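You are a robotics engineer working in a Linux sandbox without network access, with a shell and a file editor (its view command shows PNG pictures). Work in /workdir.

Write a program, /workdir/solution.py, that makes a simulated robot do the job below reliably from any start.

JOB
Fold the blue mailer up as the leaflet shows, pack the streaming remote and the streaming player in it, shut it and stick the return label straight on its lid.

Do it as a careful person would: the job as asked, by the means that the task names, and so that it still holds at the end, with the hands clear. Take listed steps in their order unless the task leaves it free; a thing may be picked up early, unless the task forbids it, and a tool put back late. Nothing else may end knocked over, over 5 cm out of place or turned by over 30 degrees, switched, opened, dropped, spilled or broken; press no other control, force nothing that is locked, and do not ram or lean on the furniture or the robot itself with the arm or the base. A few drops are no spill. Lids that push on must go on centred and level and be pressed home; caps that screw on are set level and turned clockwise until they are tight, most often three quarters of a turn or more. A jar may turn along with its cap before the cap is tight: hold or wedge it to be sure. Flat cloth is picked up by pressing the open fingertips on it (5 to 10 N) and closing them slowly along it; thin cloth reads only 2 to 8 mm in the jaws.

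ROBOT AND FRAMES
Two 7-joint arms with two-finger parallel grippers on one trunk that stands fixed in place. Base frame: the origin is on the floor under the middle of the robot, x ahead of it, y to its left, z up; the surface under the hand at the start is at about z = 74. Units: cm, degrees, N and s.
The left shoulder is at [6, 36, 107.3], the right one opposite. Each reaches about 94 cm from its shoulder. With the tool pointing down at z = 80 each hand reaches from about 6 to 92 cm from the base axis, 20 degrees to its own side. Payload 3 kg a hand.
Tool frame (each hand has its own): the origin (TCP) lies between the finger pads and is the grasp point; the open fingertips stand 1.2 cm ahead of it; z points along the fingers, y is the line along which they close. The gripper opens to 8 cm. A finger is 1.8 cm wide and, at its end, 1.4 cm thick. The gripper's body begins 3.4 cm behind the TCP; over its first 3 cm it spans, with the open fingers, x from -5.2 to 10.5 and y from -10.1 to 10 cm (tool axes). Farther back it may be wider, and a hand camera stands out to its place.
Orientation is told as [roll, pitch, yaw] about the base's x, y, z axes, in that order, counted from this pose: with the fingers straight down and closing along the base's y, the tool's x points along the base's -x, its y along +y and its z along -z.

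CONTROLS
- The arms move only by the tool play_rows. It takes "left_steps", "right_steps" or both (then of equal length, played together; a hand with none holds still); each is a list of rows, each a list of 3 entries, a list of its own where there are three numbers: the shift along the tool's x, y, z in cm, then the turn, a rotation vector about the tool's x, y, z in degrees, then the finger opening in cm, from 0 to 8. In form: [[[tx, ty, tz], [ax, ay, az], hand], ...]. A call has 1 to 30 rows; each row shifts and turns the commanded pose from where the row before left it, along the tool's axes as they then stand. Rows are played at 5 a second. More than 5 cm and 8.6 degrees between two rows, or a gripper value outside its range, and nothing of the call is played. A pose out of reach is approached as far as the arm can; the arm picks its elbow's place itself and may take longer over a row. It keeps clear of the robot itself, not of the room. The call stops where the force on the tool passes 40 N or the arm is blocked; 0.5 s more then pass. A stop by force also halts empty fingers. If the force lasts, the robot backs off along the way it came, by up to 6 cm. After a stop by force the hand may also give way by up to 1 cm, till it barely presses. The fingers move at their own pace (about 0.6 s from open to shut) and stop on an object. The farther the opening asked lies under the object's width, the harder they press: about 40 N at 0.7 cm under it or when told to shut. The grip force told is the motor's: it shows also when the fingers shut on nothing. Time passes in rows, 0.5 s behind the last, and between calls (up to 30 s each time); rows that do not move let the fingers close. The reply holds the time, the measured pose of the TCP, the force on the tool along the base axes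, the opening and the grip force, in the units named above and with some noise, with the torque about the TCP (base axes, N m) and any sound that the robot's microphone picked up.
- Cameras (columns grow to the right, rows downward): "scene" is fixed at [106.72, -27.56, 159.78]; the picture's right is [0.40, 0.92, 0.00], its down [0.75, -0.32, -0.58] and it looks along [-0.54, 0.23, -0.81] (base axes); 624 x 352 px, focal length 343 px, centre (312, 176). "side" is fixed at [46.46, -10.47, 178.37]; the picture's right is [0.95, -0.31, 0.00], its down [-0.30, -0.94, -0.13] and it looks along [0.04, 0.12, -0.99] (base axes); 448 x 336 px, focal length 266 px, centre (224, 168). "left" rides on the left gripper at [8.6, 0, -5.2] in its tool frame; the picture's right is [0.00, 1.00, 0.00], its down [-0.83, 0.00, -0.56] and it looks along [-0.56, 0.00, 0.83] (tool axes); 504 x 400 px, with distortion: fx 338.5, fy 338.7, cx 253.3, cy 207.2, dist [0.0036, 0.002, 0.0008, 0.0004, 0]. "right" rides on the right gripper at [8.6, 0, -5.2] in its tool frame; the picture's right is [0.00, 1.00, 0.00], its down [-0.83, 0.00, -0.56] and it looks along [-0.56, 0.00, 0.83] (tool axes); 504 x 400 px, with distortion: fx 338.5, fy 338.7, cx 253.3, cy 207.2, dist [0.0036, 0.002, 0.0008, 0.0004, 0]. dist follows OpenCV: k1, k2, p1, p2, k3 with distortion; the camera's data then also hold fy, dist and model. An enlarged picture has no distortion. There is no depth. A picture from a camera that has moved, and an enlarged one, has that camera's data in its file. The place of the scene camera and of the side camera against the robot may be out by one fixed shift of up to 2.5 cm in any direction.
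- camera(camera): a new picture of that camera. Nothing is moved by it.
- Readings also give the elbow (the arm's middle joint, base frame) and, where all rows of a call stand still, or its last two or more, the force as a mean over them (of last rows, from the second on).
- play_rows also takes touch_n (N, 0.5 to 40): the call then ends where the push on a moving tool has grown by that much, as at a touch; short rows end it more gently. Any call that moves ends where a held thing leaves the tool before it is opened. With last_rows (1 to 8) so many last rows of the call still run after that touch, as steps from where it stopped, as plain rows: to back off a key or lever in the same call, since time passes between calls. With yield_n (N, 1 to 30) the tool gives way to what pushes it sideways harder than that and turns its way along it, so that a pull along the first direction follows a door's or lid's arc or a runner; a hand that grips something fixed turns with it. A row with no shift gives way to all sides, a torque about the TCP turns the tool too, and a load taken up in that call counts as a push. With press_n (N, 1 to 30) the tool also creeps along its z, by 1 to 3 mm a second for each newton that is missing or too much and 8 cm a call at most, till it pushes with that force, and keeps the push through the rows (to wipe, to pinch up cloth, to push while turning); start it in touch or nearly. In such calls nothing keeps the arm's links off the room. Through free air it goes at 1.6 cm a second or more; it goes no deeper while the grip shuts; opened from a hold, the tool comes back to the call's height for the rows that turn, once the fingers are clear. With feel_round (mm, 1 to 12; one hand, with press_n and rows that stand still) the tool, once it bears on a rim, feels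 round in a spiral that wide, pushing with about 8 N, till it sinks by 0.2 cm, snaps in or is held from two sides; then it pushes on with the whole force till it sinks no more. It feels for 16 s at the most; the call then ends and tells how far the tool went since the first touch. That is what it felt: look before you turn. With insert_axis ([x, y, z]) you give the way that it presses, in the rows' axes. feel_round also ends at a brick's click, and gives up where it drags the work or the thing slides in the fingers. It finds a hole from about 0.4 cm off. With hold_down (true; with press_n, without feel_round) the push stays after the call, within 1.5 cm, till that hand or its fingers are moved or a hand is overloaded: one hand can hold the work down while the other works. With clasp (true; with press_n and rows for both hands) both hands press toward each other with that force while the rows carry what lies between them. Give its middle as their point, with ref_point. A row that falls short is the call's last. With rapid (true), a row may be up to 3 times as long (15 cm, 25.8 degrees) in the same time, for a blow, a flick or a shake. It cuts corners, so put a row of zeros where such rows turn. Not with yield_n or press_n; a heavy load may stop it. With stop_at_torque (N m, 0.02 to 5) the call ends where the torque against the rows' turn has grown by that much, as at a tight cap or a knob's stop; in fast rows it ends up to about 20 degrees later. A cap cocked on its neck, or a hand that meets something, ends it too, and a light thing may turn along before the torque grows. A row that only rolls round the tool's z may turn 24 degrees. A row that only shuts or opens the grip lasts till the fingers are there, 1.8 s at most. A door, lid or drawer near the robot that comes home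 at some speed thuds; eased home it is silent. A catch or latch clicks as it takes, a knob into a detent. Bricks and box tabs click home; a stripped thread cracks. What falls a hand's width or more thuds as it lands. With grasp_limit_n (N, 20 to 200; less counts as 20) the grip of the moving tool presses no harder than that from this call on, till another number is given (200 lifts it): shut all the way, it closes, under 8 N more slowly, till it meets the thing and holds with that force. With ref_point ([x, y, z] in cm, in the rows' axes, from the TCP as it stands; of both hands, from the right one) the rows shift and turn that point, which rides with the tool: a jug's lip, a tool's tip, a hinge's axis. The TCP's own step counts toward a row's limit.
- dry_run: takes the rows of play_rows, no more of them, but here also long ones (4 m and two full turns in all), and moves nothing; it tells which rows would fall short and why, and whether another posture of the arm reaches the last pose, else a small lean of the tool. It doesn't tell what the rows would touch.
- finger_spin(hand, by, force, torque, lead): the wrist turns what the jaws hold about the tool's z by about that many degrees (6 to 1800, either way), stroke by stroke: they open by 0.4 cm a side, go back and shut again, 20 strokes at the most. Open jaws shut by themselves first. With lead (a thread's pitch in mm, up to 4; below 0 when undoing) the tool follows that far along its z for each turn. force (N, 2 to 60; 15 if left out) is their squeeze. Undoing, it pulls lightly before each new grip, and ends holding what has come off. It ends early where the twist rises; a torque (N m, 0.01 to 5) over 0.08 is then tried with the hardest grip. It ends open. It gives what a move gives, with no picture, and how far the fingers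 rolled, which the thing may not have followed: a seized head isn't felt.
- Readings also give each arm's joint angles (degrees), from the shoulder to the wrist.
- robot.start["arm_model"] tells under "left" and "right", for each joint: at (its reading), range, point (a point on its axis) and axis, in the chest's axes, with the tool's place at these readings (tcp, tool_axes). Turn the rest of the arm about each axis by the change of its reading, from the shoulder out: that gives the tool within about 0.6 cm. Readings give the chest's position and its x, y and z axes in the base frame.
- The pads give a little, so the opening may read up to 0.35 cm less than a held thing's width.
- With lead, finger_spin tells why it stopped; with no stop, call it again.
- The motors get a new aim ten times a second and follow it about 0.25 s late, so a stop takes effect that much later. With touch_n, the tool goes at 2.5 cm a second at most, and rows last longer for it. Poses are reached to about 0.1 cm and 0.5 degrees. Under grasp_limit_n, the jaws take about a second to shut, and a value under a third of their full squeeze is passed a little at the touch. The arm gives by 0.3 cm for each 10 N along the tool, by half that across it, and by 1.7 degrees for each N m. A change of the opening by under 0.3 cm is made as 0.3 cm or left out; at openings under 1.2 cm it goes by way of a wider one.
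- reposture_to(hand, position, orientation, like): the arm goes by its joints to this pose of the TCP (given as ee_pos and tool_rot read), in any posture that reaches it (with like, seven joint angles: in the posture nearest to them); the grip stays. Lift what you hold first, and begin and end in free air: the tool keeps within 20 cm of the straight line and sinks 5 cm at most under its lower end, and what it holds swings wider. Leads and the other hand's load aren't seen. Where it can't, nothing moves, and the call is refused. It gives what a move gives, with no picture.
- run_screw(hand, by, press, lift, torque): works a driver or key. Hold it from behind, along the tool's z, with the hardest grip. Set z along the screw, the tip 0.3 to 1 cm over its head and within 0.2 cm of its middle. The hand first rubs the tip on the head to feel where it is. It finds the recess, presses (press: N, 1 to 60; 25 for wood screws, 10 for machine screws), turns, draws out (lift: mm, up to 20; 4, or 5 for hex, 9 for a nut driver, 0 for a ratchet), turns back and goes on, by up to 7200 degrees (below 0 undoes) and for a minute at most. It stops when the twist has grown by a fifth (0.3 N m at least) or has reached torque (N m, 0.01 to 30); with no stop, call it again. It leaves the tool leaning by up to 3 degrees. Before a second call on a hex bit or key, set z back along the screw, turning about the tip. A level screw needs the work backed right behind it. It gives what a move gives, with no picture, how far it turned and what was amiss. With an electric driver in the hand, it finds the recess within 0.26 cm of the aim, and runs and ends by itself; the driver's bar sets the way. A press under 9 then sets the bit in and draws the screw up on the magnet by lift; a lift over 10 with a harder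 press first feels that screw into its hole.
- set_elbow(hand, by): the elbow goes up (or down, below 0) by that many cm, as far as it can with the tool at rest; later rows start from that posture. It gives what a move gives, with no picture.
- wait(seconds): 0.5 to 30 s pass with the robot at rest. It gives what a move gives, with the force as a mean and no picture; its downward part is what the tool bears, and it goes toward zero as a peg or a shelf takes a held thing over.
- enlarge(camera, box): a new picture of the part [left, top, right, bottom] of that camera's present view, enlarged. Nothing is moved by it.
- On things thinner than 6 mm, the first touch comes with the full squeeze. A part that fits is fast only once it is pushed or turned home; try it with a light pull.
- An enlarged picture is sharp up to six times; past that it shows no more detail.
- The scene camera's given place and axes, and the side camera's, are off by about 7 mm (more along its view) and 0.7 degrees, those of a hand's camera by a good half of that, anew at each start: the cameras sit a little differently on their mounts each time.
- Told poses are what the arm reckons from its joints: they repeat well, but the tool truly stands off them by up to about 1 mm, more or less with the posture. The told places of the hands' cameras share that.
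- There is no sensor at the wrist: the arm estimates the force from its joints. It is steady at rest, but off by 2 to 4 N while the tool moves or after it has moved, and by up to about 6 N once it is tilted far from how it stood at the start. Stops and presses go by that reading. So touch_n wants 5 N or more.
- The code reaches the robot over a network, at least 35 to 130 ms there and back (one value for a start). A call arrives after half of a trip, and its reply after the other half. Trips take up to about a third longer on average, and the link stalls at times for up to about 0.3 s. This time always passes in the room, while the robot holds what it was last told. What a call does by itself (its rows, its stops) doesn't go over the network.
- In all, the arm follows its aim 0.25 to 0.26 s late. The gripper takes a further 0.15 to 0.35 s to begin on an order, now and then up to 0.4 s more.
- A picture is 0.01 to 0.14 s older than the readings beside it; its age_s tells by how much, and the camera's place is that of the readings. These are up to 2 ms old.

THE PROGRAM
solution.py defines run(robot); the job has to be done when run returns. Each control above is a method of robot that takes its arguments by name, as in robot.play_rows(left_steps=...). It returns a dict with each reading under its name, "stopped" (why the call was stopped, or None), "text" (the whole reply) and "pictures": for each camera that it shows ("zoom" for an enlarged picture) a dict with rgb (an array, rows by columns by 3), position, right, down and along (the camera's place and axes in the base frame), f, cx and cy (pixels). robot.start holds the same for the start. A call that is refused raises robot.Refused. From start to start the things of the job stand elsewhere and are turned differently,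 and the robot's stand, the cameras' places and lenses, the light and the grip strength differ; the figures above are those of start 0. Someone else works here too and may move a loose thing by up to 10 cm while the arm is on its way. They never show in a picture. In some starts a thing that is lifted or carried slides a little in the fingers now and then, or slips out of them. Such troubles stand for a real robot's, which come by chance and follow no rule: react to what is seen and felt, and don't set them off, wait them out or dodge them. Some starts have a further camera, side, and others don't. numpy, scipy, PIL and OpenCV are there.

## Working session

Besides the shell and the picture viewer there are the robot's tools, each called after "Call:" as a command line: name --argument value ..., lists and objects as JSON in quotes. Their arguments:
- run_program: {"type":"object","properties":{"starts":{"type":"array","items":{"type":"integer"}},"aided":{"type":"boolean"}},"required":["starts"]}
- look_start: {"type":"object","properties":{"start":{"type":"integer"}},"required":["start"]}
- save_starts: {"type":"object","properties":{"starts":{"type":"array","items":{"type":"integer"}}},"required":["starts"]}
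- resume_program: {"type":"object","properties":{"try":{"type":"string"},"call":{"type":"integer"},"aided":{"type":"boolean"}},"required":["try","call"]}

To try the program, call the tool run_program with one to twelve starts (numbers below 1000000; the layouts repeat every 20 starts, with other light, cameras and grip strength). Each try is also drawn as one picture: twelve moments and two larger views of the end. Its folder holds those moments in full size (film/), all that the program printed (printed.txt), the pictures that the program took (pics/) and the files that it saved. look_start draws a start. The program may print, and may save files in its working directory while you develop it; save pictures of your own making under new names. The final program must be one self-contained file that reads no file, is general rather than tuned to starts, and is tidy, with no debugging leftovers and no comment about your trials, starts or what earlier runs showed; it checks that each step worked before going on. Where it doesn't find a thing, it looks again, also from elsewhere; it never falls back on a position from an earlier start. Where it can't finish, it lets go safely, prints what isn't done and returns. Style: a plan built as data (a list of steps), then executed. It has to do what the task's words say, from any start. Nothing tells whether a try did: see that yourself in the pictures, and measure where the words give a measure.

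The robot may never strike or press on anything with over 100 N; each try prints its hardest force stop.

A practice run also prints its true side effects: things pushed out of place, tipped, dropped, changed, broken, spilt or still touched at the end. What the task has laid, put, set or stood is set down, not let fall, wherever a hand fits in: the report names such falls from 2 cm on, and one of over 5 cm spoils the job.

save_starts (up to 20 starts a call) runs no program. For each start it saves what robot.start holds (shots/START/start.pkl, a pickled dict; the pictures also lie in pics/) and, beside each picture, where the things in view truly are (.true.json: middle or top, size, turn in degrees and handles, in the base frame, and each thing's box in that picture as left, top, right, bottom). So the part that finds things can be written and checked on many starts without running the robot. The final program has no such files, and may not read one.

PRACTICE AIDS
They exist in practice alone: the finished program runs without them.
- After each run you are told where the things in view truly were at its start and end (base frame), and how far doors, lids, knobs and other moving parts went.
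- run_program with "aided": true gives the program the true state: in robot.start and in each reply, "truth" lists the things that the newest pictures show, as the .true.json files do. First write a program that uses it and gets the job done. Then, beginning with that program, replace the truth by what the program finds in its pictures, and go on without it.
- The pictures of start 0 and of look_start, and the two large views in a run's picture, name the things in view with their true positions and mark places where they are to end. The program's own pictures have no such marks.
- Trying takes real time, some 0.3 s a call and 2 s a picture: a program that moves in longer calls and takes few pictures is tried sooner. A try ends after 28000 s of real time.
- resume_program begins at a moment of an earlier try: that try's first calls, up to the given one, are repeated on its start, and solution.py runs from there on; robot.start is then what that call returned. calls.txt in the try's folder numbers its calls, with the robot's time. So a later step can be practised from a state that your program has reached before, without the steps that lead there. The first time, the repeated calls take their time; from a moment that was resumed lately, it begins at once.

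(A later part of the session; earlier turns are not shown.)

View /workdir/v/all0.png

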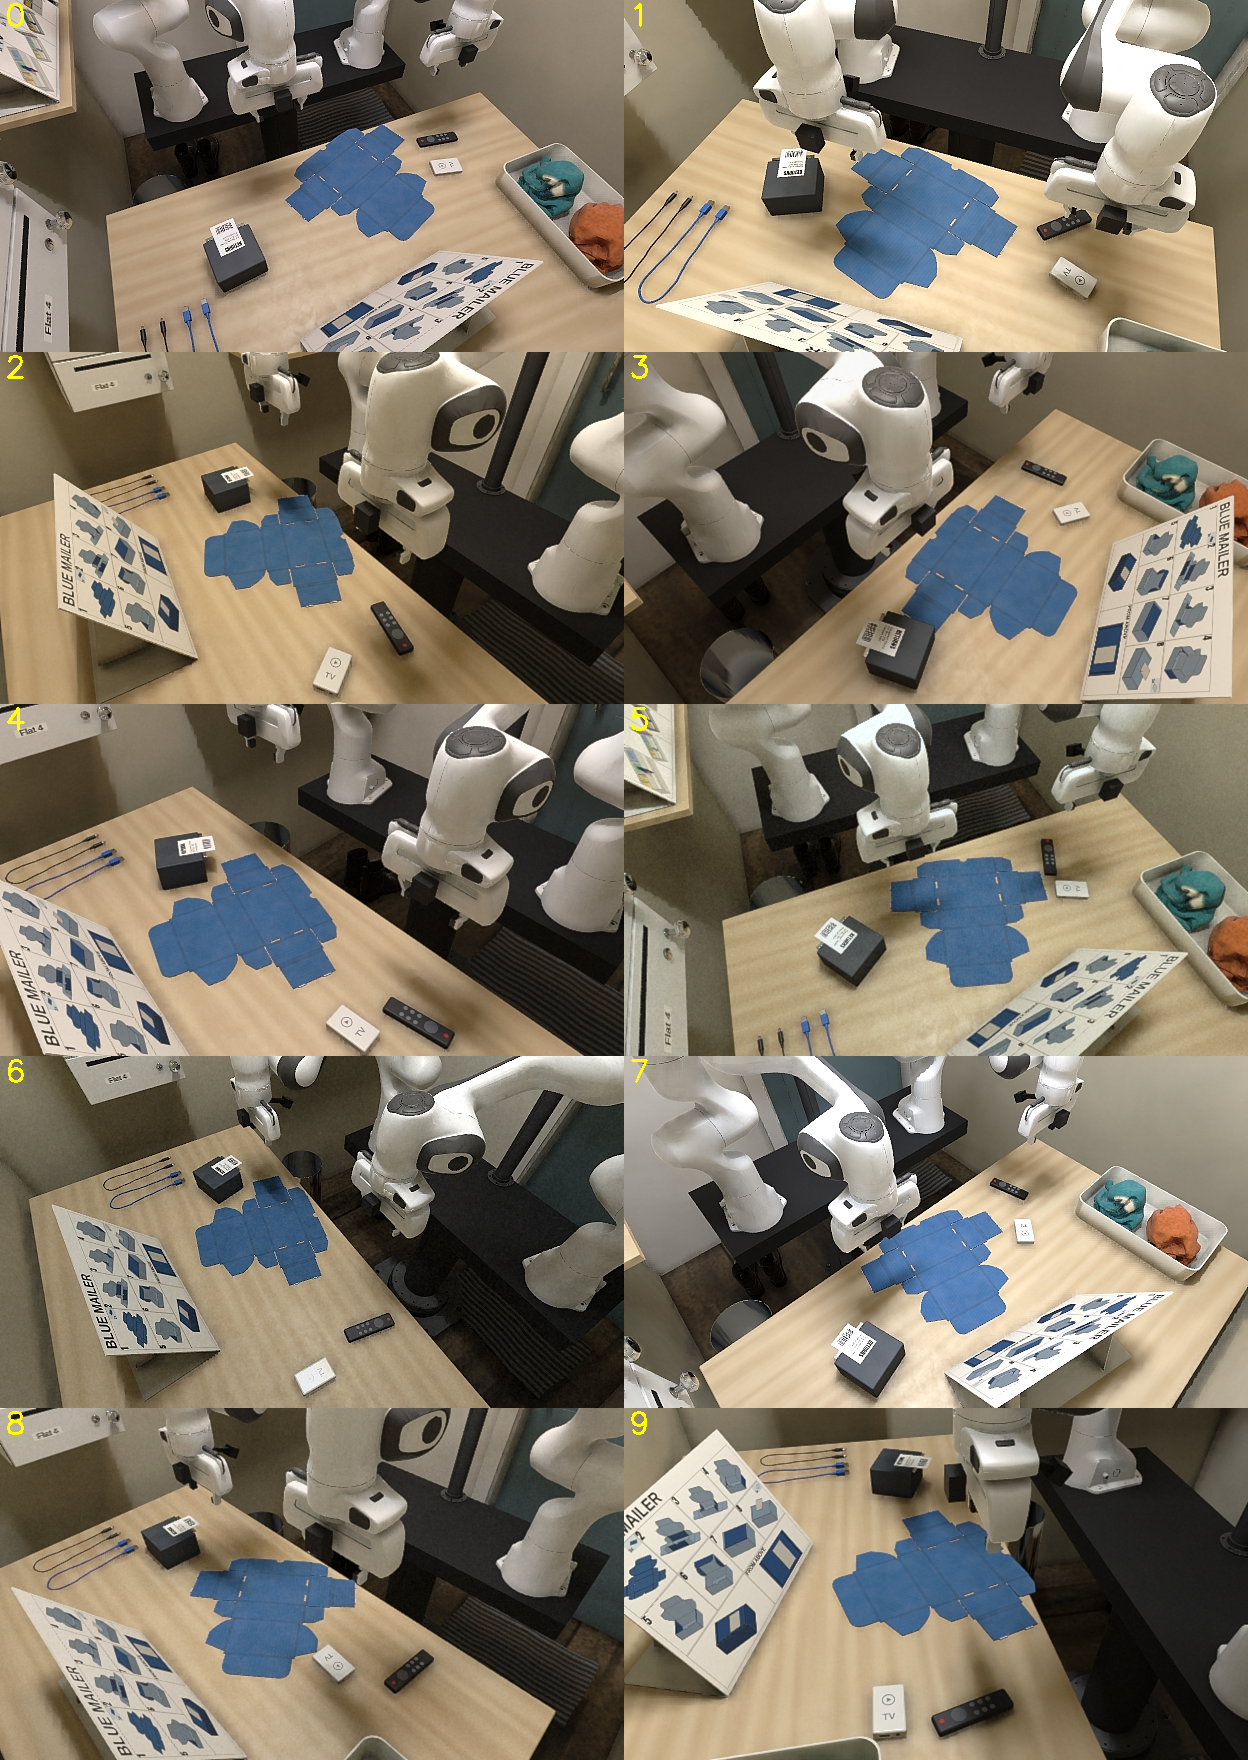

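View /workdir/v/all1.png

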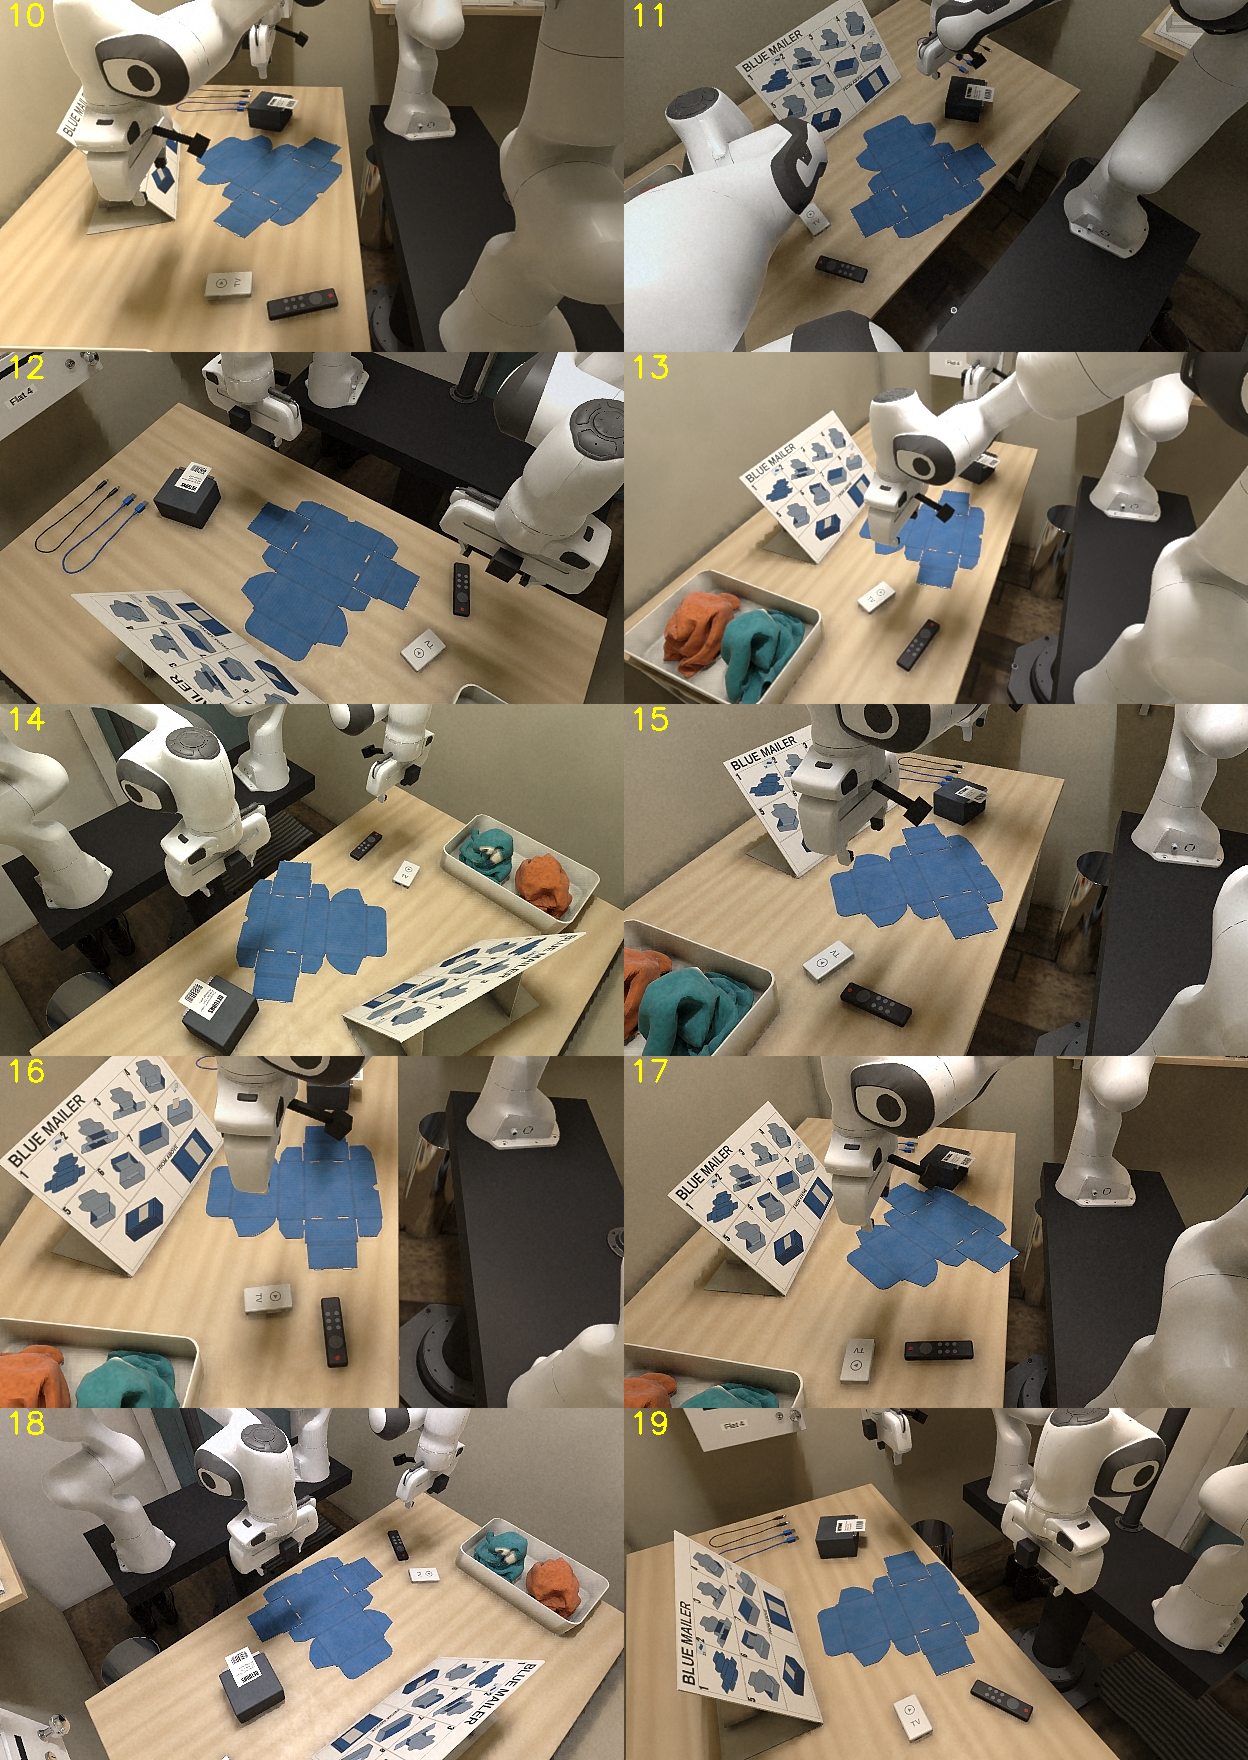

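```bash
cd /workdir; cat > truth.py <<'E'
import json,pickle,glob
def truth(i):
    T={}
    for f in glob.glob(f'/workdir/shots/{i}/pics/*.true.json'):
        for t in json.load(open(f))['things']: T[t['name']]=t
    return T
E
python3 -c "
from truth import *
import numpy as np
names=set()
for i in range(20):
    T=truth(i); names|=set(T)
    print(i,[(n,T[n]['centre'],T[n].get('size'),T[n].get('yaw'),T[n].get('tilt')) for n in ['mailer leaflet','label feeder'] if n in T])
print(sorted(names))
for i in (1,12):
  for n,t in truth(i).items(): print(n,{k:v for k,v in t.items() if k not in('name','box')})
"
```

```text
0 []
1 [('mailer leaflet', [85.4, -2.2, 87.3], [42.0, 19.3, 26.5], -86.0, 0), ('label feeder', [55.1, -30.0, 77.7], [12.0, 11.8, 7.5], -64.0, 0)]
2 [('label feeder', [54.6, -45.8, 77.7], [12.0, 11.8, 7.5], -94.0, 0)]
3 [('label feeder', [60.5, -28.6, 77.7], [12.0, 11.8, 7.5], -67.0, 0)]
4 [('label feeder', [65.1, -38.6, 77.7], [12.0, 11.8, 7.5], -116.0, 0)]
5 [('label feeder', [63.9, -33.4, 77.7], [12.0, 11.8, 7.5], -55.0, 0)]
6 [('label feeder', [69.5, -49.1, 77.7], [12.0, 11.8, 7.5], -75.0, 0)]
7 [('label feeder', [68.3, -37.6, 77.7], [12.0, 11.8, 7.5], -74.0, 0)]
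8 [('label feeder', [67.4, -44.1, 77.7], [12.0, 11.8, 7.5], -93.0, 0)]
9 [('label feeder', [56.4, -40.3, 77.7], [12.0, 11.8, 7.5], -112.0, 0)]
10 [('label feeder', [50.0, -37.1, 77.7], [12.0, 11.8, 7.5], -105.0, 0)]
11 [('label feeder', [55.3, -41.5, 77.7], [12.0, 11.8, 7.5], -59.0, 0)]
12 [('label feeder', [63.4, -43.1, 77.7], [12.0, 11.8, 7.5], -78.0, 0)]
13 [('label feeder', [55.1, -35.2, 77.7], [12.0, 11.8, 7.5], -105.0, 0)]
14 [('label feeder', [65.4, -29.9, 77.7], [12.0, 11.8, 7.5], -74.0, 0)]
15 [('label feeder', [61.2, -30.1, 77.7], [12.0, 11.8, 7.5], -105.0, 0)]
16 [('label feeder', [49.0, -43.4, 77.7], [12.0, 11.8, 7.5], -88.0, 0)]
17 [('label feeder', [46.4, -35.4, 77.7], [12.0, 11.8, 7.5], -107.0, 0)]
18 [('label feeder', [66.1, -35.1, 77.7], [12.0, 11.8, 7.5], -100.0, 0)]
19 [('label feeder', [68.7, -38.4, 77.7], [12.0, 11.8, 7.5], -115.0, 0)]
['blue mailer', 'blue mailer back wall', 'blue mailer front wall', 'blue mailer inside', 'blue mailer left back ear', 'blue mailer left front ear', 'blue mailer left inner wall', 'blue mailer left lid wing', 'blue mailer left outer wall', 'blue mailer left wall top', 'blue mailer lid', 'blue mailer right back ear', 'blue mailer right front ear', 'blue mailer right inner wall', 'blue mailer right lid wing', 'blue mailer right outer wall', 'blue mailer right wall top', 'blue mailer tuck flap', 'label feeder', 'mailer leaflet', 'return label', 'streaming player', 'streaming remote', 'teal t-shirt']
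blue mailer {'centre': [44.9, 0.5, 74.1], 'size': [18.6, 10.8, 0.3], 'yaw': -106.0, 'tilt': 0, 'foot_top_z': [74.0, 74.3]}
streaming remote {'centre': [42.2, 32.7, 74.8], 'size': [3.6, 13.2, 1.6], 'yaw': -138.0, 'tilt': 0, 'foot_top_z': [74.0, 75.6]}
blue mailer inside {'top': [45.3, 0.4, 74.3], 'size': [14.2, 8.1], 'yaw': -106.0}
streaming player {'centre': [54.8, 36.5, 74.8], 'size': [5.2, 8.8, 1.7], 'yaw': -20.0, 'tilt': 0, 'foot_top_z': [74.0, 75.7]}
return label {'centre': [51.5, -31.8, 81.5], 'size': [6.0, 8.5, 0.0], 'yaw': -64.0, 'tilt': 0, 'foot_top_z': [81.4, 81.6]}
blue mailer left inner wall {'centre': [49.9, 18.6, 74.1], 'handles': [[50.5, 20.7, 74.1]], 'moves': 'turns', 'axis': [0.96, -0.27, 0.0], 'pivot': [49.2, 15.8, 74.1], 'now': 0.0, 'shut_open': [90.0, 0.0]}
blue mailer right lid wing {'centre': [58.1, -13.9, 74.1], 'handles': [[58.6, -16.2, 74.1]], 'moves': 'turns', 'axis': [-0.96, 0.27, 0.0], 'pivot': [58.5, -11.8, 74.1], 'now': 0.0, 'shut_open': [90.0, 0.0]}
blue mailer lid {'centre': [60.9, -3.9, 74.1], 'moves': 'turns', 'axis': [-0.27, -0.96, 0.0], 'pivot': [55.8, -2.5, 74.1], 'now': -0.0, 'shut_open': [90.0, 0.0]}
blue mailer tuck flap {'centre': [68.4, -6.0, 74.1], 'handles': [[70.1, -6.5, 74.1]], 'moves': 'turns', 'axis': [-0.27, -0.96, 0.0], 'pivot': [65.9, -5.3, 74.1], 'now': -0.0, 'shut_open': [90.0, 0.0]}
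blue mailer right back ear {'centre': [49.8, -12.6, 74.1], 'handles': [[48.9, -14.3, 74.1]], 'moves': 'turns', 'axis': [-0.96, 0.27, 0.0], 'pivot': [50.6, -10.4, 74.1], 'now': 0.0, 'shut_open': [90.0, 0.0]}
blue mailer left wall top {'centre': [49.1, 15.5, 74.1], 'moves': 'turns', 'axis': [0.96, -0.27, 0.0], 'pivot': [49.0, 15.2, 74.1], 'now': 0.0, 'shut_open': [90.0, 0.0]}
label feeder {'centre': [55.1, -30.0, 77.7], 'size': [12.0, 11.8, 7.5], 'yaw': -64.0, 'tilt': 0, 'foot_top_z': [74.0, 81.5]}
blue mailer back wall {'centre': [53.0, -1.7, 74.1], 'moves': 'turns', 'axis': [-0.27, -0.96, 0.0], 'pivot': [50.1, -0.9, 74.1], 'now': -0.0, 'shut_open': [90.0, 0.0]}
teal t-shirt {'centre': [72.9, 53.3, 78.1], 'corners': [[64.8, 61.0, 75.9], [69.2, 45.0, 74.9], [79.7, 44.0, 75.3], [73.0, 63.9, 74.8]], 'top_z': 87.0, 'own_corners': [[79.4, 53.3, 74.6], [73.3, 53.1, 74.6], [69.5, 62.7, 74.6], [78.0, 45.2, 74.6]], 'lies_open': 0.18, 'neck': [65.4, 56.2, 75.1]}
mailer leaflet {'centre': [85.4, -2.2, 87.3], 'size': [42.0, 19.3, 26.5], 'yaw': -86.0, 'tilt': 0, 'foot_top_z': [74.0, 100.5]}
blue mailer left outer wall {'centre': [48.2, 12.4, 74.1], 'moves': 'turns', 'axis': [0.96, -0.27, 0.0], 'pivot': [47.4, 9.5, 74.1], 'now': -0.0, 'shut_open': [90.0, 0.0]}
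blue mailer {'centre': [55.3, -5.3, 74.1], 'size': [18.6, 10.8, 0.3], 'yaw': -87.0, 'tilt': 0, 'foot_top_z': [74.0, 74.3]}
streaming remote {'centre': [47.3, 25.4, 74.8], 'size': [3.6, 13.2, 1.6], 'yaw': -68.0, 'tilt': 0, 'foot_top_z': [74.0, 75.6]}
blue mailer inside {'top': [55.7, -5.3, 74.3], 'size': [14.2, 8.1], 'yaw': -87.0}
streaming player {'centre': [65.1, 24.0, 74.8], 'size': [5.2, 8.8, 1.7], 'yaw': -109.0, 'tilt': 0, 'foot_top_z': [74.0, 75.7]}
return label {'centre': [59.4, -44.0, 81.5], 'size': [6.0, 8.5, 0.0], 'yaw': -78.0, 'tilt': 0, 'foot_top_z': [81.4, 81.6]}
blue mailer right inner wall {'centre': [56.2, -24.1, 74.1], 'handles': [[56.4, -26.3, 74.1]], 'moves': 'turns', 'axis': [-1.0, -0.05, 0.0], 'pivot': [56.1, -21.2, 74.1], 'now': 0.0, 'shut_open': [90.0, 0.0]}
blue mailer right wall top {'centre': [56.1, -20.9, 74.1], 'moves': 'turns', 'axis': [-1.0, -0.05, 0.0], 'pivot': [56.1, -20.5, 74.1], 'now': 0.0, 'shut_open': [90.0, 0.0]}
blue mailer right outer wall {'centre': [55.9, -17.6, 74.1], 'moves': 'turns', 'axis': [-1.0, -0.05, 0.0], 'pivot': [55.8, -14.7, 74.1], 'now': -0.0, 'shut_open': [90.0, 0.0]}
blue mailer right front ear {'centre': [47.7, -17.1, 74.1], 'handles': [[48.1, -18.9, 74.1]], 'moves': 'turns', 'axis': [-1.0, -0.05, 0.0], 'pivot': [47.3, -14.7, 74.1], 'now': -0.0, 'shut_open': [90.0, 0.0]}
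blue mailer right back ear {'centre': [64.1, -16.3, 74.1], 'handles': [[63.8, -18.1, 74.1]], 'moves': 'turns', 'axis': [-1.0, -0.05, 0.0], 'pivot': [64.2, -13.9, 74.1], 'now': 0.0, 'shut_open': [90.0, 0.0]}
label feeder {'centre': [63.4, -43.1, 77.7], 'size': [12.0, 11.8, 7.5], 'yaw': -78.0, 'tilt': 0, 'foot_top_z': [74.0, 81.5]}
blue mailer front wall {'centre': [47.0, -5.8, 74.1], 'moves': 'turns', 'axis': [-0.05, 1.0, 0.0], 'pivot': [49.9, -5.6, 74.1], 'now': 0.0, 'shut_open': [90.0, 0.0]}
blue mailer right lid wing {'centre': [72.4, -14.8, 74.1], 'handles': [[73.6, -16.8, 74.1]], 'moves': 'turns', 'axis': [-1.0, -0.05, 0.0], 'pivot': [72.1, -12.7, 74.1], 'now': 0.0, 'shut_open': [90.0, 0.0]}
blue mailer left inner wall {'centre': [54.3, 13.5, 74.1], 'handles': [[54.2, 15.6, 74.1]], 'moves': 'turns', 'axis': [1.0, 0.05, 0.0], 'pivot': [54.5, 10.6, 74.1], 'now': 0.0, 'shut_open': [90.0, 0.0]}
blue mailer back wall {'centre': [63.6, -4.9, 74.1], 'moves': 'turns', 'axis': [0.05, -1.0, 0.0], 'pivot': [60.7, -5.1, 74.1], 'now': -0.0, 'shut_open': [90.0, 0.0]}
blue mailer left wall top {'centre': [54.5, 10.2, 74.1], 'moves': 'turns', 'axis': [1.0, 0.05, 0.0], 'pivot': [54.5, 9.9, 74.1], 'now': 0.0, 'shut_open': [90.0, 0.0]}
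```

```bash
cd /workdir; cat > solution.py <<'E'
import numpy as np, pickle, cv2
from scipy.spatial.transform import Rotation as Rot
R0=np.diag([-1.,1,-1])
def rpy(r,p,y): return Rot.from_euler('xyz',[r,p,y],degrees=True).as_matrix()@R0
class B:
    def __init__(s,robot):
        s.r=robot; s.last=robot.start
        s.p={h:np.array(s.last[h+'_ee_pos']) for h in('left','right')}
        s.R={h:rpy(*s.last[h+'_tool_rot']) for h in('left','right')}
        s.g={'left':8,'right':8}
    def go(s,h,p,R,g=None):
        p=np.array(p,float); g=s.g[h] if g is None else g
        rv=Rot.from_matrix(s.R[h].T@R).as_rotvec(degrees=True)
        n=int(max(1,np.linalg.norm(p-s.p[h])/3+1,np.linalg.norm(rv)/7+1))
        rows=[];Rc=s.R[h]
        for i in range(n):
            rows.append([list(Rc.T@(p-s.p[h])/n),list(rv/n),g]); Rc=Rc@Rot.from_rotvec(rv/n,degrees=True).as_matrix()
        s.last=s.r.play_rows(**{h+'_steps':rows}); s.p[h]=p; s.R[h]=R; s.g[h]=g
        print(s.last['text']); print(list(s.last.keys()), list(s.last.get('pictures',{})))
def run(robot):
    b=B(robot)
    b.go('right',[50,-35,110],rpy(0,0,0))
    b.go('left',[55,0,108],rpy(0,-15,0))
    r=robot.camera(camera='left'); print(r['text'])
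    for box in ([0,0,252,200],[252,0,504,200],[0,130,252,330],[252,130,504,330],[126,60,378,260]):
        r=robot.enlarge(camera='left',box=box); print(r['text'],r['pictures']['zoom']['rgb'].shape)
    b.go('left',[55,0,108],rpy(0,34,0))
    r=robot.camera(camera='left')
    for box in ([0,0,252,200],[252,0,504,200],[0,130,252,330],[252,130,504,330],[126,60,378,260]):
        r=robot.enlarge(camera='left',box=box)
E
```

```text
(no output)
```

Call:
run_program --starts '[1]' --aided true

```text
start 1: the program ran to its end; ended at 9 s after 15 calls; force stops 0; side effects: none; picture: runs/002_start1/film.png
truly, at the start (base frame, cm): blue mailer middle [44.9, 0.5, 74.1], turned -106.0 degrees; streaming remote middle [42.2, 32.7, 74.8], turned -138.0 degrees; blue mailer inside top [45.3, 0.4, 74.3], turned -106.0 degrees; streaming player middle [54.8, 36.5, 74.8], turned -20.0 degrees; return label middle [51.5, -31.8, 81.5], turned -64.0 degrees; blue mailer left inner wall middle [49.9, 18.6, 74.1], turned to 0.0 degrees (shut 90.0, open 0.0); blue mailer right lid wing middle [58.1, -13.9, 74.1], turned to 0.0 degrees (shut 90.0, open 0.0); blue mailer lid middle [60.9, -3.9, 74.1], turned to -0.0 degrees (shut 90.0, open 0.0); blue mailer tuck flap middle [68.4, -6.0, 74.1], turned to -0.0 degrees (shut 90.0, open 0.0); blue mailer right back ear middle [49.8, -12.6, 74.1], turned to 0.0 degrees (shut 90.0, open 0.0); blue mailer left wall top middle [49.1, 15.5, 74.1], turned to 0.0 degrees (shut 90.0, open 0.0); label feeder middle [55.1, -30.0, 77.7], turned -64.0 degrees; blue mailer back wall middle [53.0, -1.7, 74.1], turned to -0.0 degrees (shut 90.0, open 0.0); teal t-shirt middle [72.9, 53.3, 78.1], its own corners (two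 of the hem, then the upper outer ends) [[79.4, 53.3, 74.6], [73.3, 53.1, 74.6], [69.5, 62.7, 74.6], [78.0, 45.2, 74.6]], the middle of its top edge [65.4, 56.2, 75.1], 18% lying open; mailer leaflet middle [85.4, -2.2, 87.3], turned -86.0 degrees; blue mailer left outer wall middle [48.2, 12.4, 74.1], turned to -0.0 degrees (shut 90.0, open 0.0)
truly, at the end (base frame, cm): blue mailer middle [44.9, 0.5, 74.1], turned -106.0 degrees; streaming remote middle [42.2, 32.7, 74.8], turned -138.0 degrees; blue mailer inside top [45.3, 0.4, 74.3], turned -106.0 degrees; streaming player middle [54.8, 36.5, 74.8], turned -20.0 degrees; return label middle [51.5, -31.8, 81.5], turned -64.0 degrees; bottom letter boxes door middle [64.7, -60.6, 107.0], turned to 0.0 degrees (shut 0.0, open 105.0); label feeder middle [55.1, -30.0, 77.7], turned -64.0 degrees; blue mailer back wall middle [53.0, -1.7, 74.1], turned to -0.0 degrees (shut 90.0, open 0.0); blue mailer lid middle [60.9, -3.9, 74.1], turned to -0.0 degrees (shut 90.0, open 0.0); blue mailer left back ear middle [55.9, 9.3, 74.1], turned to 0.0 degrees (shut 90.0, open 0.0); blue mailer left lid wing middle [63.7, 6.1, 74.1], turned to 0.0 degrees (shut 90.0, open 0.0); blue mailer right back ear middle [49.8, -12.6, 74.1], turned to 0.0 degrees (shut 90.0, open 0.0); blue mailer left outer wall middle [48.2, 12.4, 74.1], turned to -0.0 degrees (shut 90.0, open 0.0); blue mailer right lid wing middle [58.1, -13.9, 74.1], turned to 0.0 degrees (shut 90.0, open 0.0); blue mailer tuck flap middle [68.4, -6.0, 74.1], turned to -0.0 degrees (shut 90.0, open 0.0); blue mailer left wall top middle [49.1, 15.5, 74.1], turned to 0.0 degrees (shut 90.0, open 0.0)
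truly, parts that move: blue mailer left inner wall turns from 90 (shut) to 0 (open) degrees: 0 at the start, 0 to 0 on the way, 0 at the end; blue mailer right lid wing turns from 90 (shut) to 0 (open) degrees: 0 at the start, 0 to 0 on the way, 0 at the end; blue mailer lid turns from 90 (shut) to 0 (open) degrees: -0 at the start, -0 to -0 on the way, -0 at the end; blue mailer tuck flap turns from 90 (shut) to 0 (open) degrees: -0 at the start, -0 to -0 on the way, -0 at the end; blue mailer right back ear turns from 90 (shut) to 0 (open) degrees: 0 at the start, 0 to 0 on the way, 0 at the end; blue mailer left wall top turns from 90 (shut) to 0 (open) degrees: 0 at the start, 0 to 0 on the way, 0 at the end; blue mailer back wall turns from 90 (shut) to 0 (open) degrees: -0 at the start, -0 to -0 on the way, -0 at the end; blue mailer left outer wall turns from 90 (shut) to 0 (open) degrees: -0 at the start, -0 to -0 on the way, -0 at the end
joint angles: [18.5, 4.8, 20.3, 115.0, -14.6, 49.9, 47.1]
left_elbow: [14.9, 29.99, 138.1]
right_ee_pos: [49.92, -34.98, 110.01]
right_tool_rot: [0.0, 0.0, 0.1]
right_contact_force: [0.5, -0.9, -0.2]
right_ft_torque: [0.15, 0.09, -0.12]
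right_gripper_width: 8.0
right_grasp_force: 0.1
right_joint angles: [8.4, -20.2, -6.5, 135.6, -2.5, 64.5, 3.3]
right_elbow: [2.9, -37.41, 139.8]
left joints allow a turn about the tool's z of: [250.0, -70.0]
chest position: [0.03, 0.01, 107.29]
chest axes: [[1.0, 0.0, -0.0001], [0.0, 1.0, -0.0002], [0.0001, 0.0002, 1.0]]
['stopped', 'text', 't', 'left_ee_pos', 'left_tool_rot', 'left_contact_force', 'left_ft_torque', 'left_gripper_width', 'left_grasp_force', 'left_joint angles', 'left_elbow', 'right_ee_pos', 'right_tool_rot', 'right_contact_force', 'right_ft_torque', 'right_gripper_width', 'right_grasp_force', 'right_joint angles', 'right_elbow', "left joints allow a turn about the tool's z of", 'chest position', 'chest axes', 'truth', 'pictures'] []
taken
1.98 times; it has an f, cx and cy of its own (396, 504, 3)
1.98 times; it has an f, cx and cy of its own (396, 504, 3)
1.98 times; it has an f, cx and cy of its own (396, 504, 3)
1.98 times; it has an f, cx and cy of its own (396, 504, 3)
1.98 times; it has an f, cx and cy of its own (396, 504, 3)
t: 8.0
left_ee_pos: [55.06, -0.06, 107.94]
left_tool_rot: [0.1, 34.2, -0.2]
left_contact_force: [1.5, 0.8, -1.5]
left_ft_torque: [-0.02, 0.29, -0.11]
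left_gripper_width: 8.0
left_grasp_force: 0.0
left_joint angles: [15.4, 33.2, 21.1, 71.5, 8.2, 105.4, 36.3]
left_elbow: [28.09, 26.8, 129.5]
right_ee_pos: [49.95, -35.02, 110.0]
right_tool_rot: [0.0, 0.0, 0.0]
right_contact_force: [-0.4, -0.3, -0.4]
right_ft_torque: [0.11, -0.08, 0.1]
right_gripper_width: 8.0
right_grasp_force: 0.0
right_joint angles: [8.4, -20.2, -6.5, 135.6, -2.5, 64.5, 3.3]
right_elbow: [2.9, -37.41, 139.8]
left joints allow a turn about the tool's z of: [280.0, -90.0]
chest position: [0.05, -0.02, 107.29]
chest axes: [[1.0, 0.0, -0.0002], [0.0, 1.0, 0.0001], [0.0002, -0.0001, 1.0]]
['stopped', 'text', 't', 'left_ee_pos', 'left_tool_rot', 'left_contact_force', 'left_ft_torque', 'left_gripper_width', 'left_grasp_force', 'left_joint angles', 'left_elbow', 'right_ee_pos', 'right_tool_rot', 'right_contact_force', 'right_ft_torque', 'right_gripper_width', 'right_grasp_force', 'right_joint angles', 'right_elbow', "left joints allow a turn about the tool's z of", 'chest position', 'chest axes', 'truth', 'pictures'] []
```

```bash
cd /workdir; ls runs/002_start1 runs/002_start1/*/; cat runs/002_start1/calls.txt
```

```text
runs/002_start1:
calls.txt
film
film.png
pics
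printed.txt
solution.py

runs/002_start1/film/:
00_0s.png
01_0s.png
02_0s.png
03_5s.png
04_5s.png
05_5s.png
06_5s.png
07_5s.png
08_5s.png
09_9s.png
10_9s.png
11_9s.png

runs/002_start1/pics/:
000_left.json
000_left.png
000_right.json
000_right.png
000_scene.json
000_scene.png
000_side.json
000_side.png
004_left.json
004_left.png
005_zoom.json
005_zoom.png
006_zoom.json
006_zoom.png
007_zoom.json
007_zoom.png
008_zoom.json
008_zoom.png
009_zoom.json
009_zoom.png
011_left.json
011_left.png
012_zoom.json
012_zoom.png
013_zoom.json
013_zoom.png
014_zoom.json
014_zoom.png
015_zoom.json
015_zoom.png
016_zoom.json
016_zoom.png
1 2.4 s play_rows
2 5.4 s play_rows
3 5.5 s camera
4 5.5 s enlarge
5 5.6 s enlarge
6 5.7 s enlarge
7 5.8 s enlarge
8 5.9 s enlarge
9 8.0 s play_rows
10 8.0 s camera
11 8.1 s enlarge
12 8.2 s enlarge
13 8.3 s enlarge
14 8.4 s enlarge
15 8.5 s enlarge
```

View /workdir/runs/002_start1/film.png

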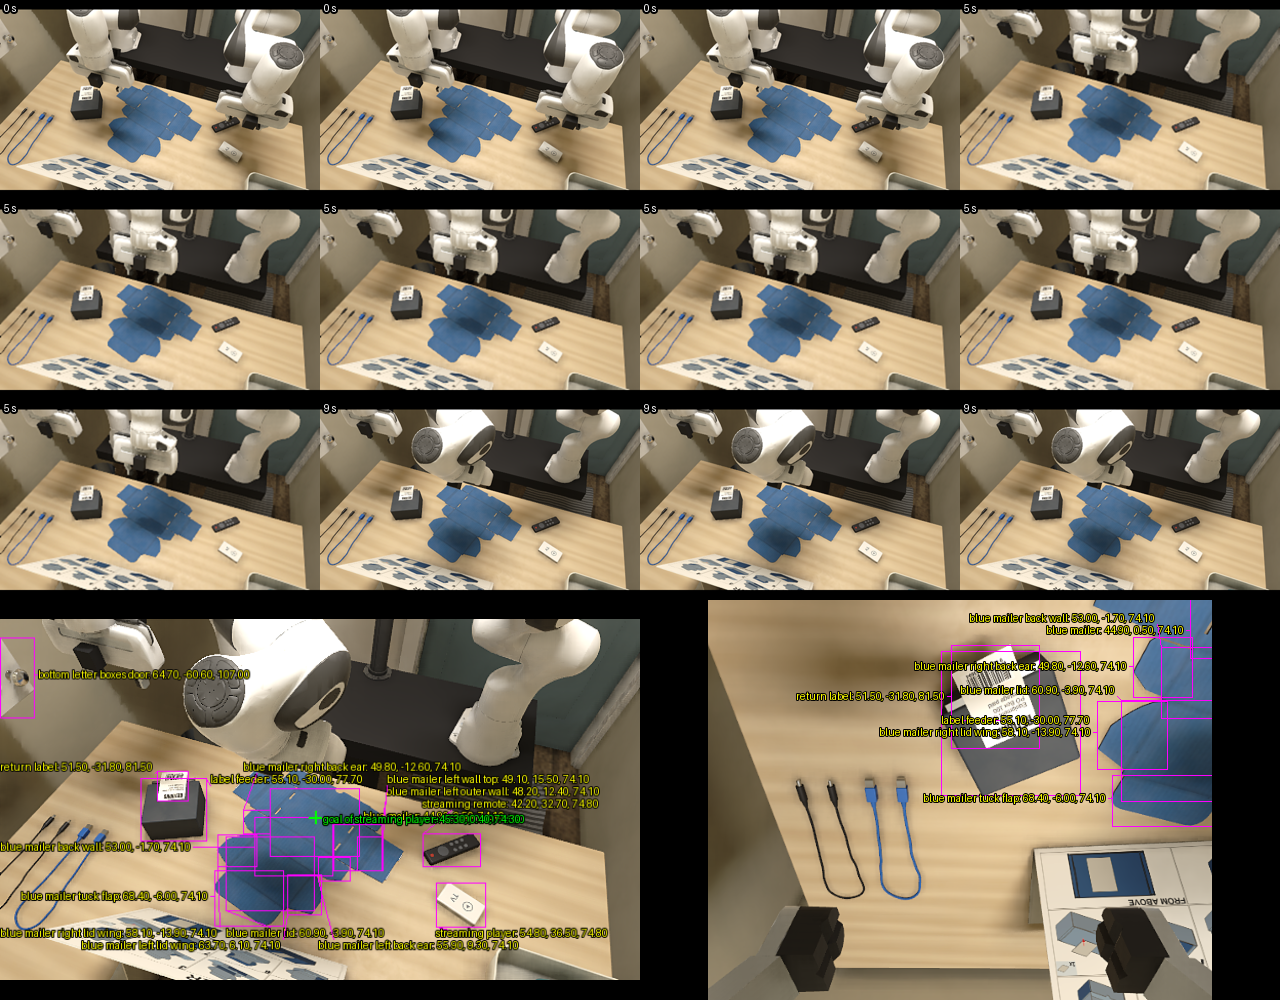

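```bash
cd /workdir; cat > mont.py <<'E'
import sys,cv2,numpy as np,glob,os
def mont(files,out,cols=3,scale=1.0,rot=False):
    ims=[]
    for f in files:
        im=cv2.imread(f)
        if rot: im=im[::-1,::-1].copy()
        if scale!=1: im=cv2.resize(im,None,fx=scale,fy=scale,interpolation=cv2.INTER_AREA if scale<1 else cv2.INTER_CUBIC)
        cv2.putText(im,os.path.basename(f)[:-4],(3,14),0,.5,(0,255,255),1); ims.append(im)
    H=max(i.shape[0] for i in ims);W=max(i.shape[1] for i in ims)
    rows=(len(ims)+cols-1)//cols
    o=np.zeros((rows*H,cols*W,3),np.uint8)
    for k,i in enumerate(ims): o[k//cols*H:k//cols*H+i.shape[0],k%cols*W:k%cols*W+i.shape[1]]=i
    cv2.imwrite(out,o)
if __name__=='__main__':
    mont(sys.argv[4:],sys.argv[1],int(sys.argv[2]),abs(float(sys.argv[3])),float(sys.argv[3])<0)
E
python3 mont.py v/a.png 3 -1 runs/002_start1/pics/00[4-9]*.png; python3 mont.py v/b.png 3 -1 runs/002_start1/pics/01*.png
```

```text
(no output)
```

View /workdir/v/a.png

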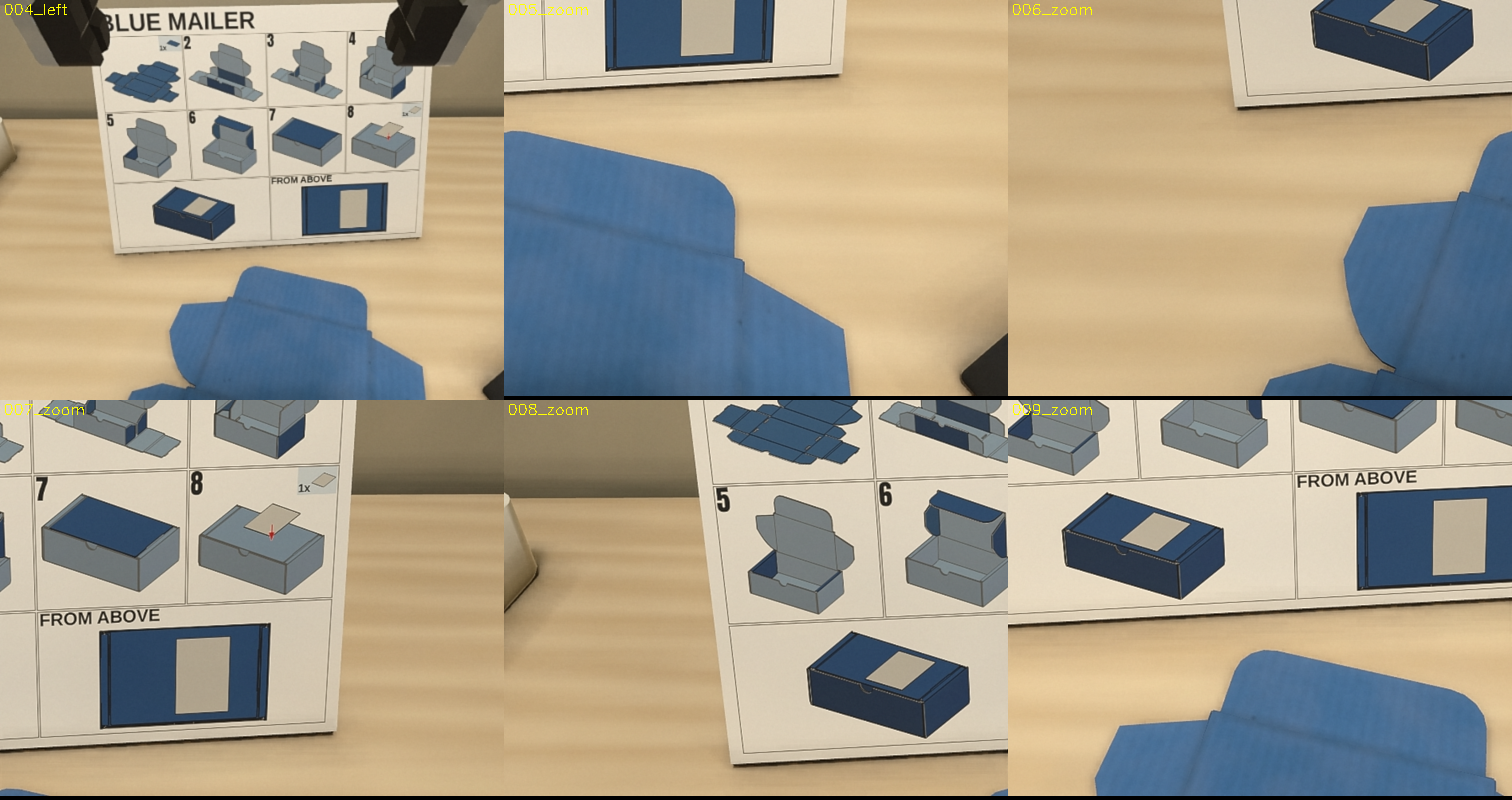

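View /workdir/v/b.png

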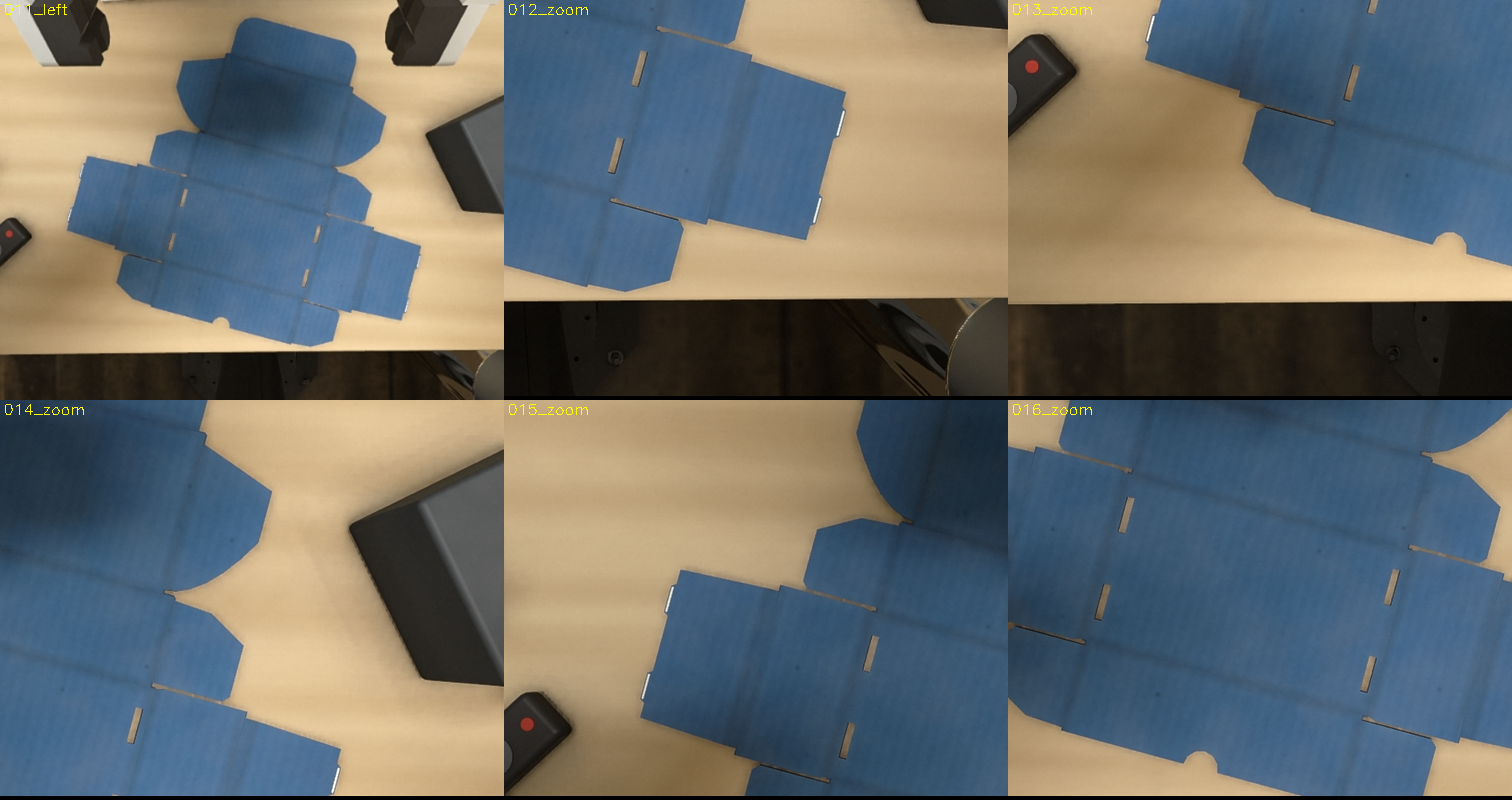

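```bash
cd /workdir; python3 - <<'E'
s=open('solution.py').read()
s=s[:s.index('def run')].replace("print(s.last['text']); print(list(s.last.keys()), list(s.last.get('pictures',{})))","print(s.last['stopped'])")
s+='''
def proj(c,P):
    d=np.array(P)-c['position']; z=d@c['along']; return c['cx']+c['f']*(d@c['right'])/z,c['cy']+c['f']*(d@c['down'])/z
def zoom(robot,cam,P,w):
    c=robot.camera(camera=cam)['pictures'][cam]
    u,v=proj(c,P); H,W=c['rgb'].shape[:2]
    u=np.clip(u,w,W-w); v=np.clip(v,w*.8,H-w*.8)
    robot.enlarge(camera=cam,box=[int(u-w),int(v-w*.8),int(u+w),int(v+w*.8)])
def run(robot):
    b=B(robot)
    b.go('right',[50,-35,110],rpy(0,0,0))
    b.go('left',[55,0,108],rpy(0,-25,0))
    r=robot.camera(camera='left')
    c=r['pictures']['left']
    for P in ([92,13,94],[92,3,94],[92,-7,94],[92,-17,94],[86,13,87],[86,3,87],[86,-7,87],[86,-17,87],[80,8,79],[80,-12,79]):
        u,v=proj(c,P); w=50
        robot.enlarge(camera='left',box=[int(u-w),int(v-w*.8),int(u+w),int(v+w*.8)])
    b.go('left',[50,30,108],rpy(0,0,0))
    b.go('right',[42,-33,95],rpy(0,-20,0))
    zoom(robot,'right',[52,-32,80],100)
    b.go('right',[50,-20,90],rpy(-30,0,0))
    b.go('right',[51,-18,88],rpy(0,-20,-90))
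    zoom(robot,'right',[52,-32,80],100)
    b.go('right',[52,-32,100],rpy(0,34,0))
    zoom(robot,'right',[53,-31,81],100)
    # look at the right hand with the left camera
    b.go('right',[50,-8,100],rpy(0,0,0))
    b.go('left',[50,22,100],rpy(0,-50,-90))
    zoom(robot,'left',[50,-8,102],45)
    zoom(robot,'left',[50,-8,108],150)
    b.go('right',[50,-8,100],rpy(0,0,90))
    zoom(robot,'left',[50,-8,102],60)
    zoom(robot,'left',[50,-8,108],150)
    b.go('right',[50,-8,100],rpy(0,0,90),0)
    robot.wait(seconds=1)
    zoom(robot,'left',[50,-8,102],45)
'''
open('solution.py','w').write(s)
E
```

```text
(no output)
```

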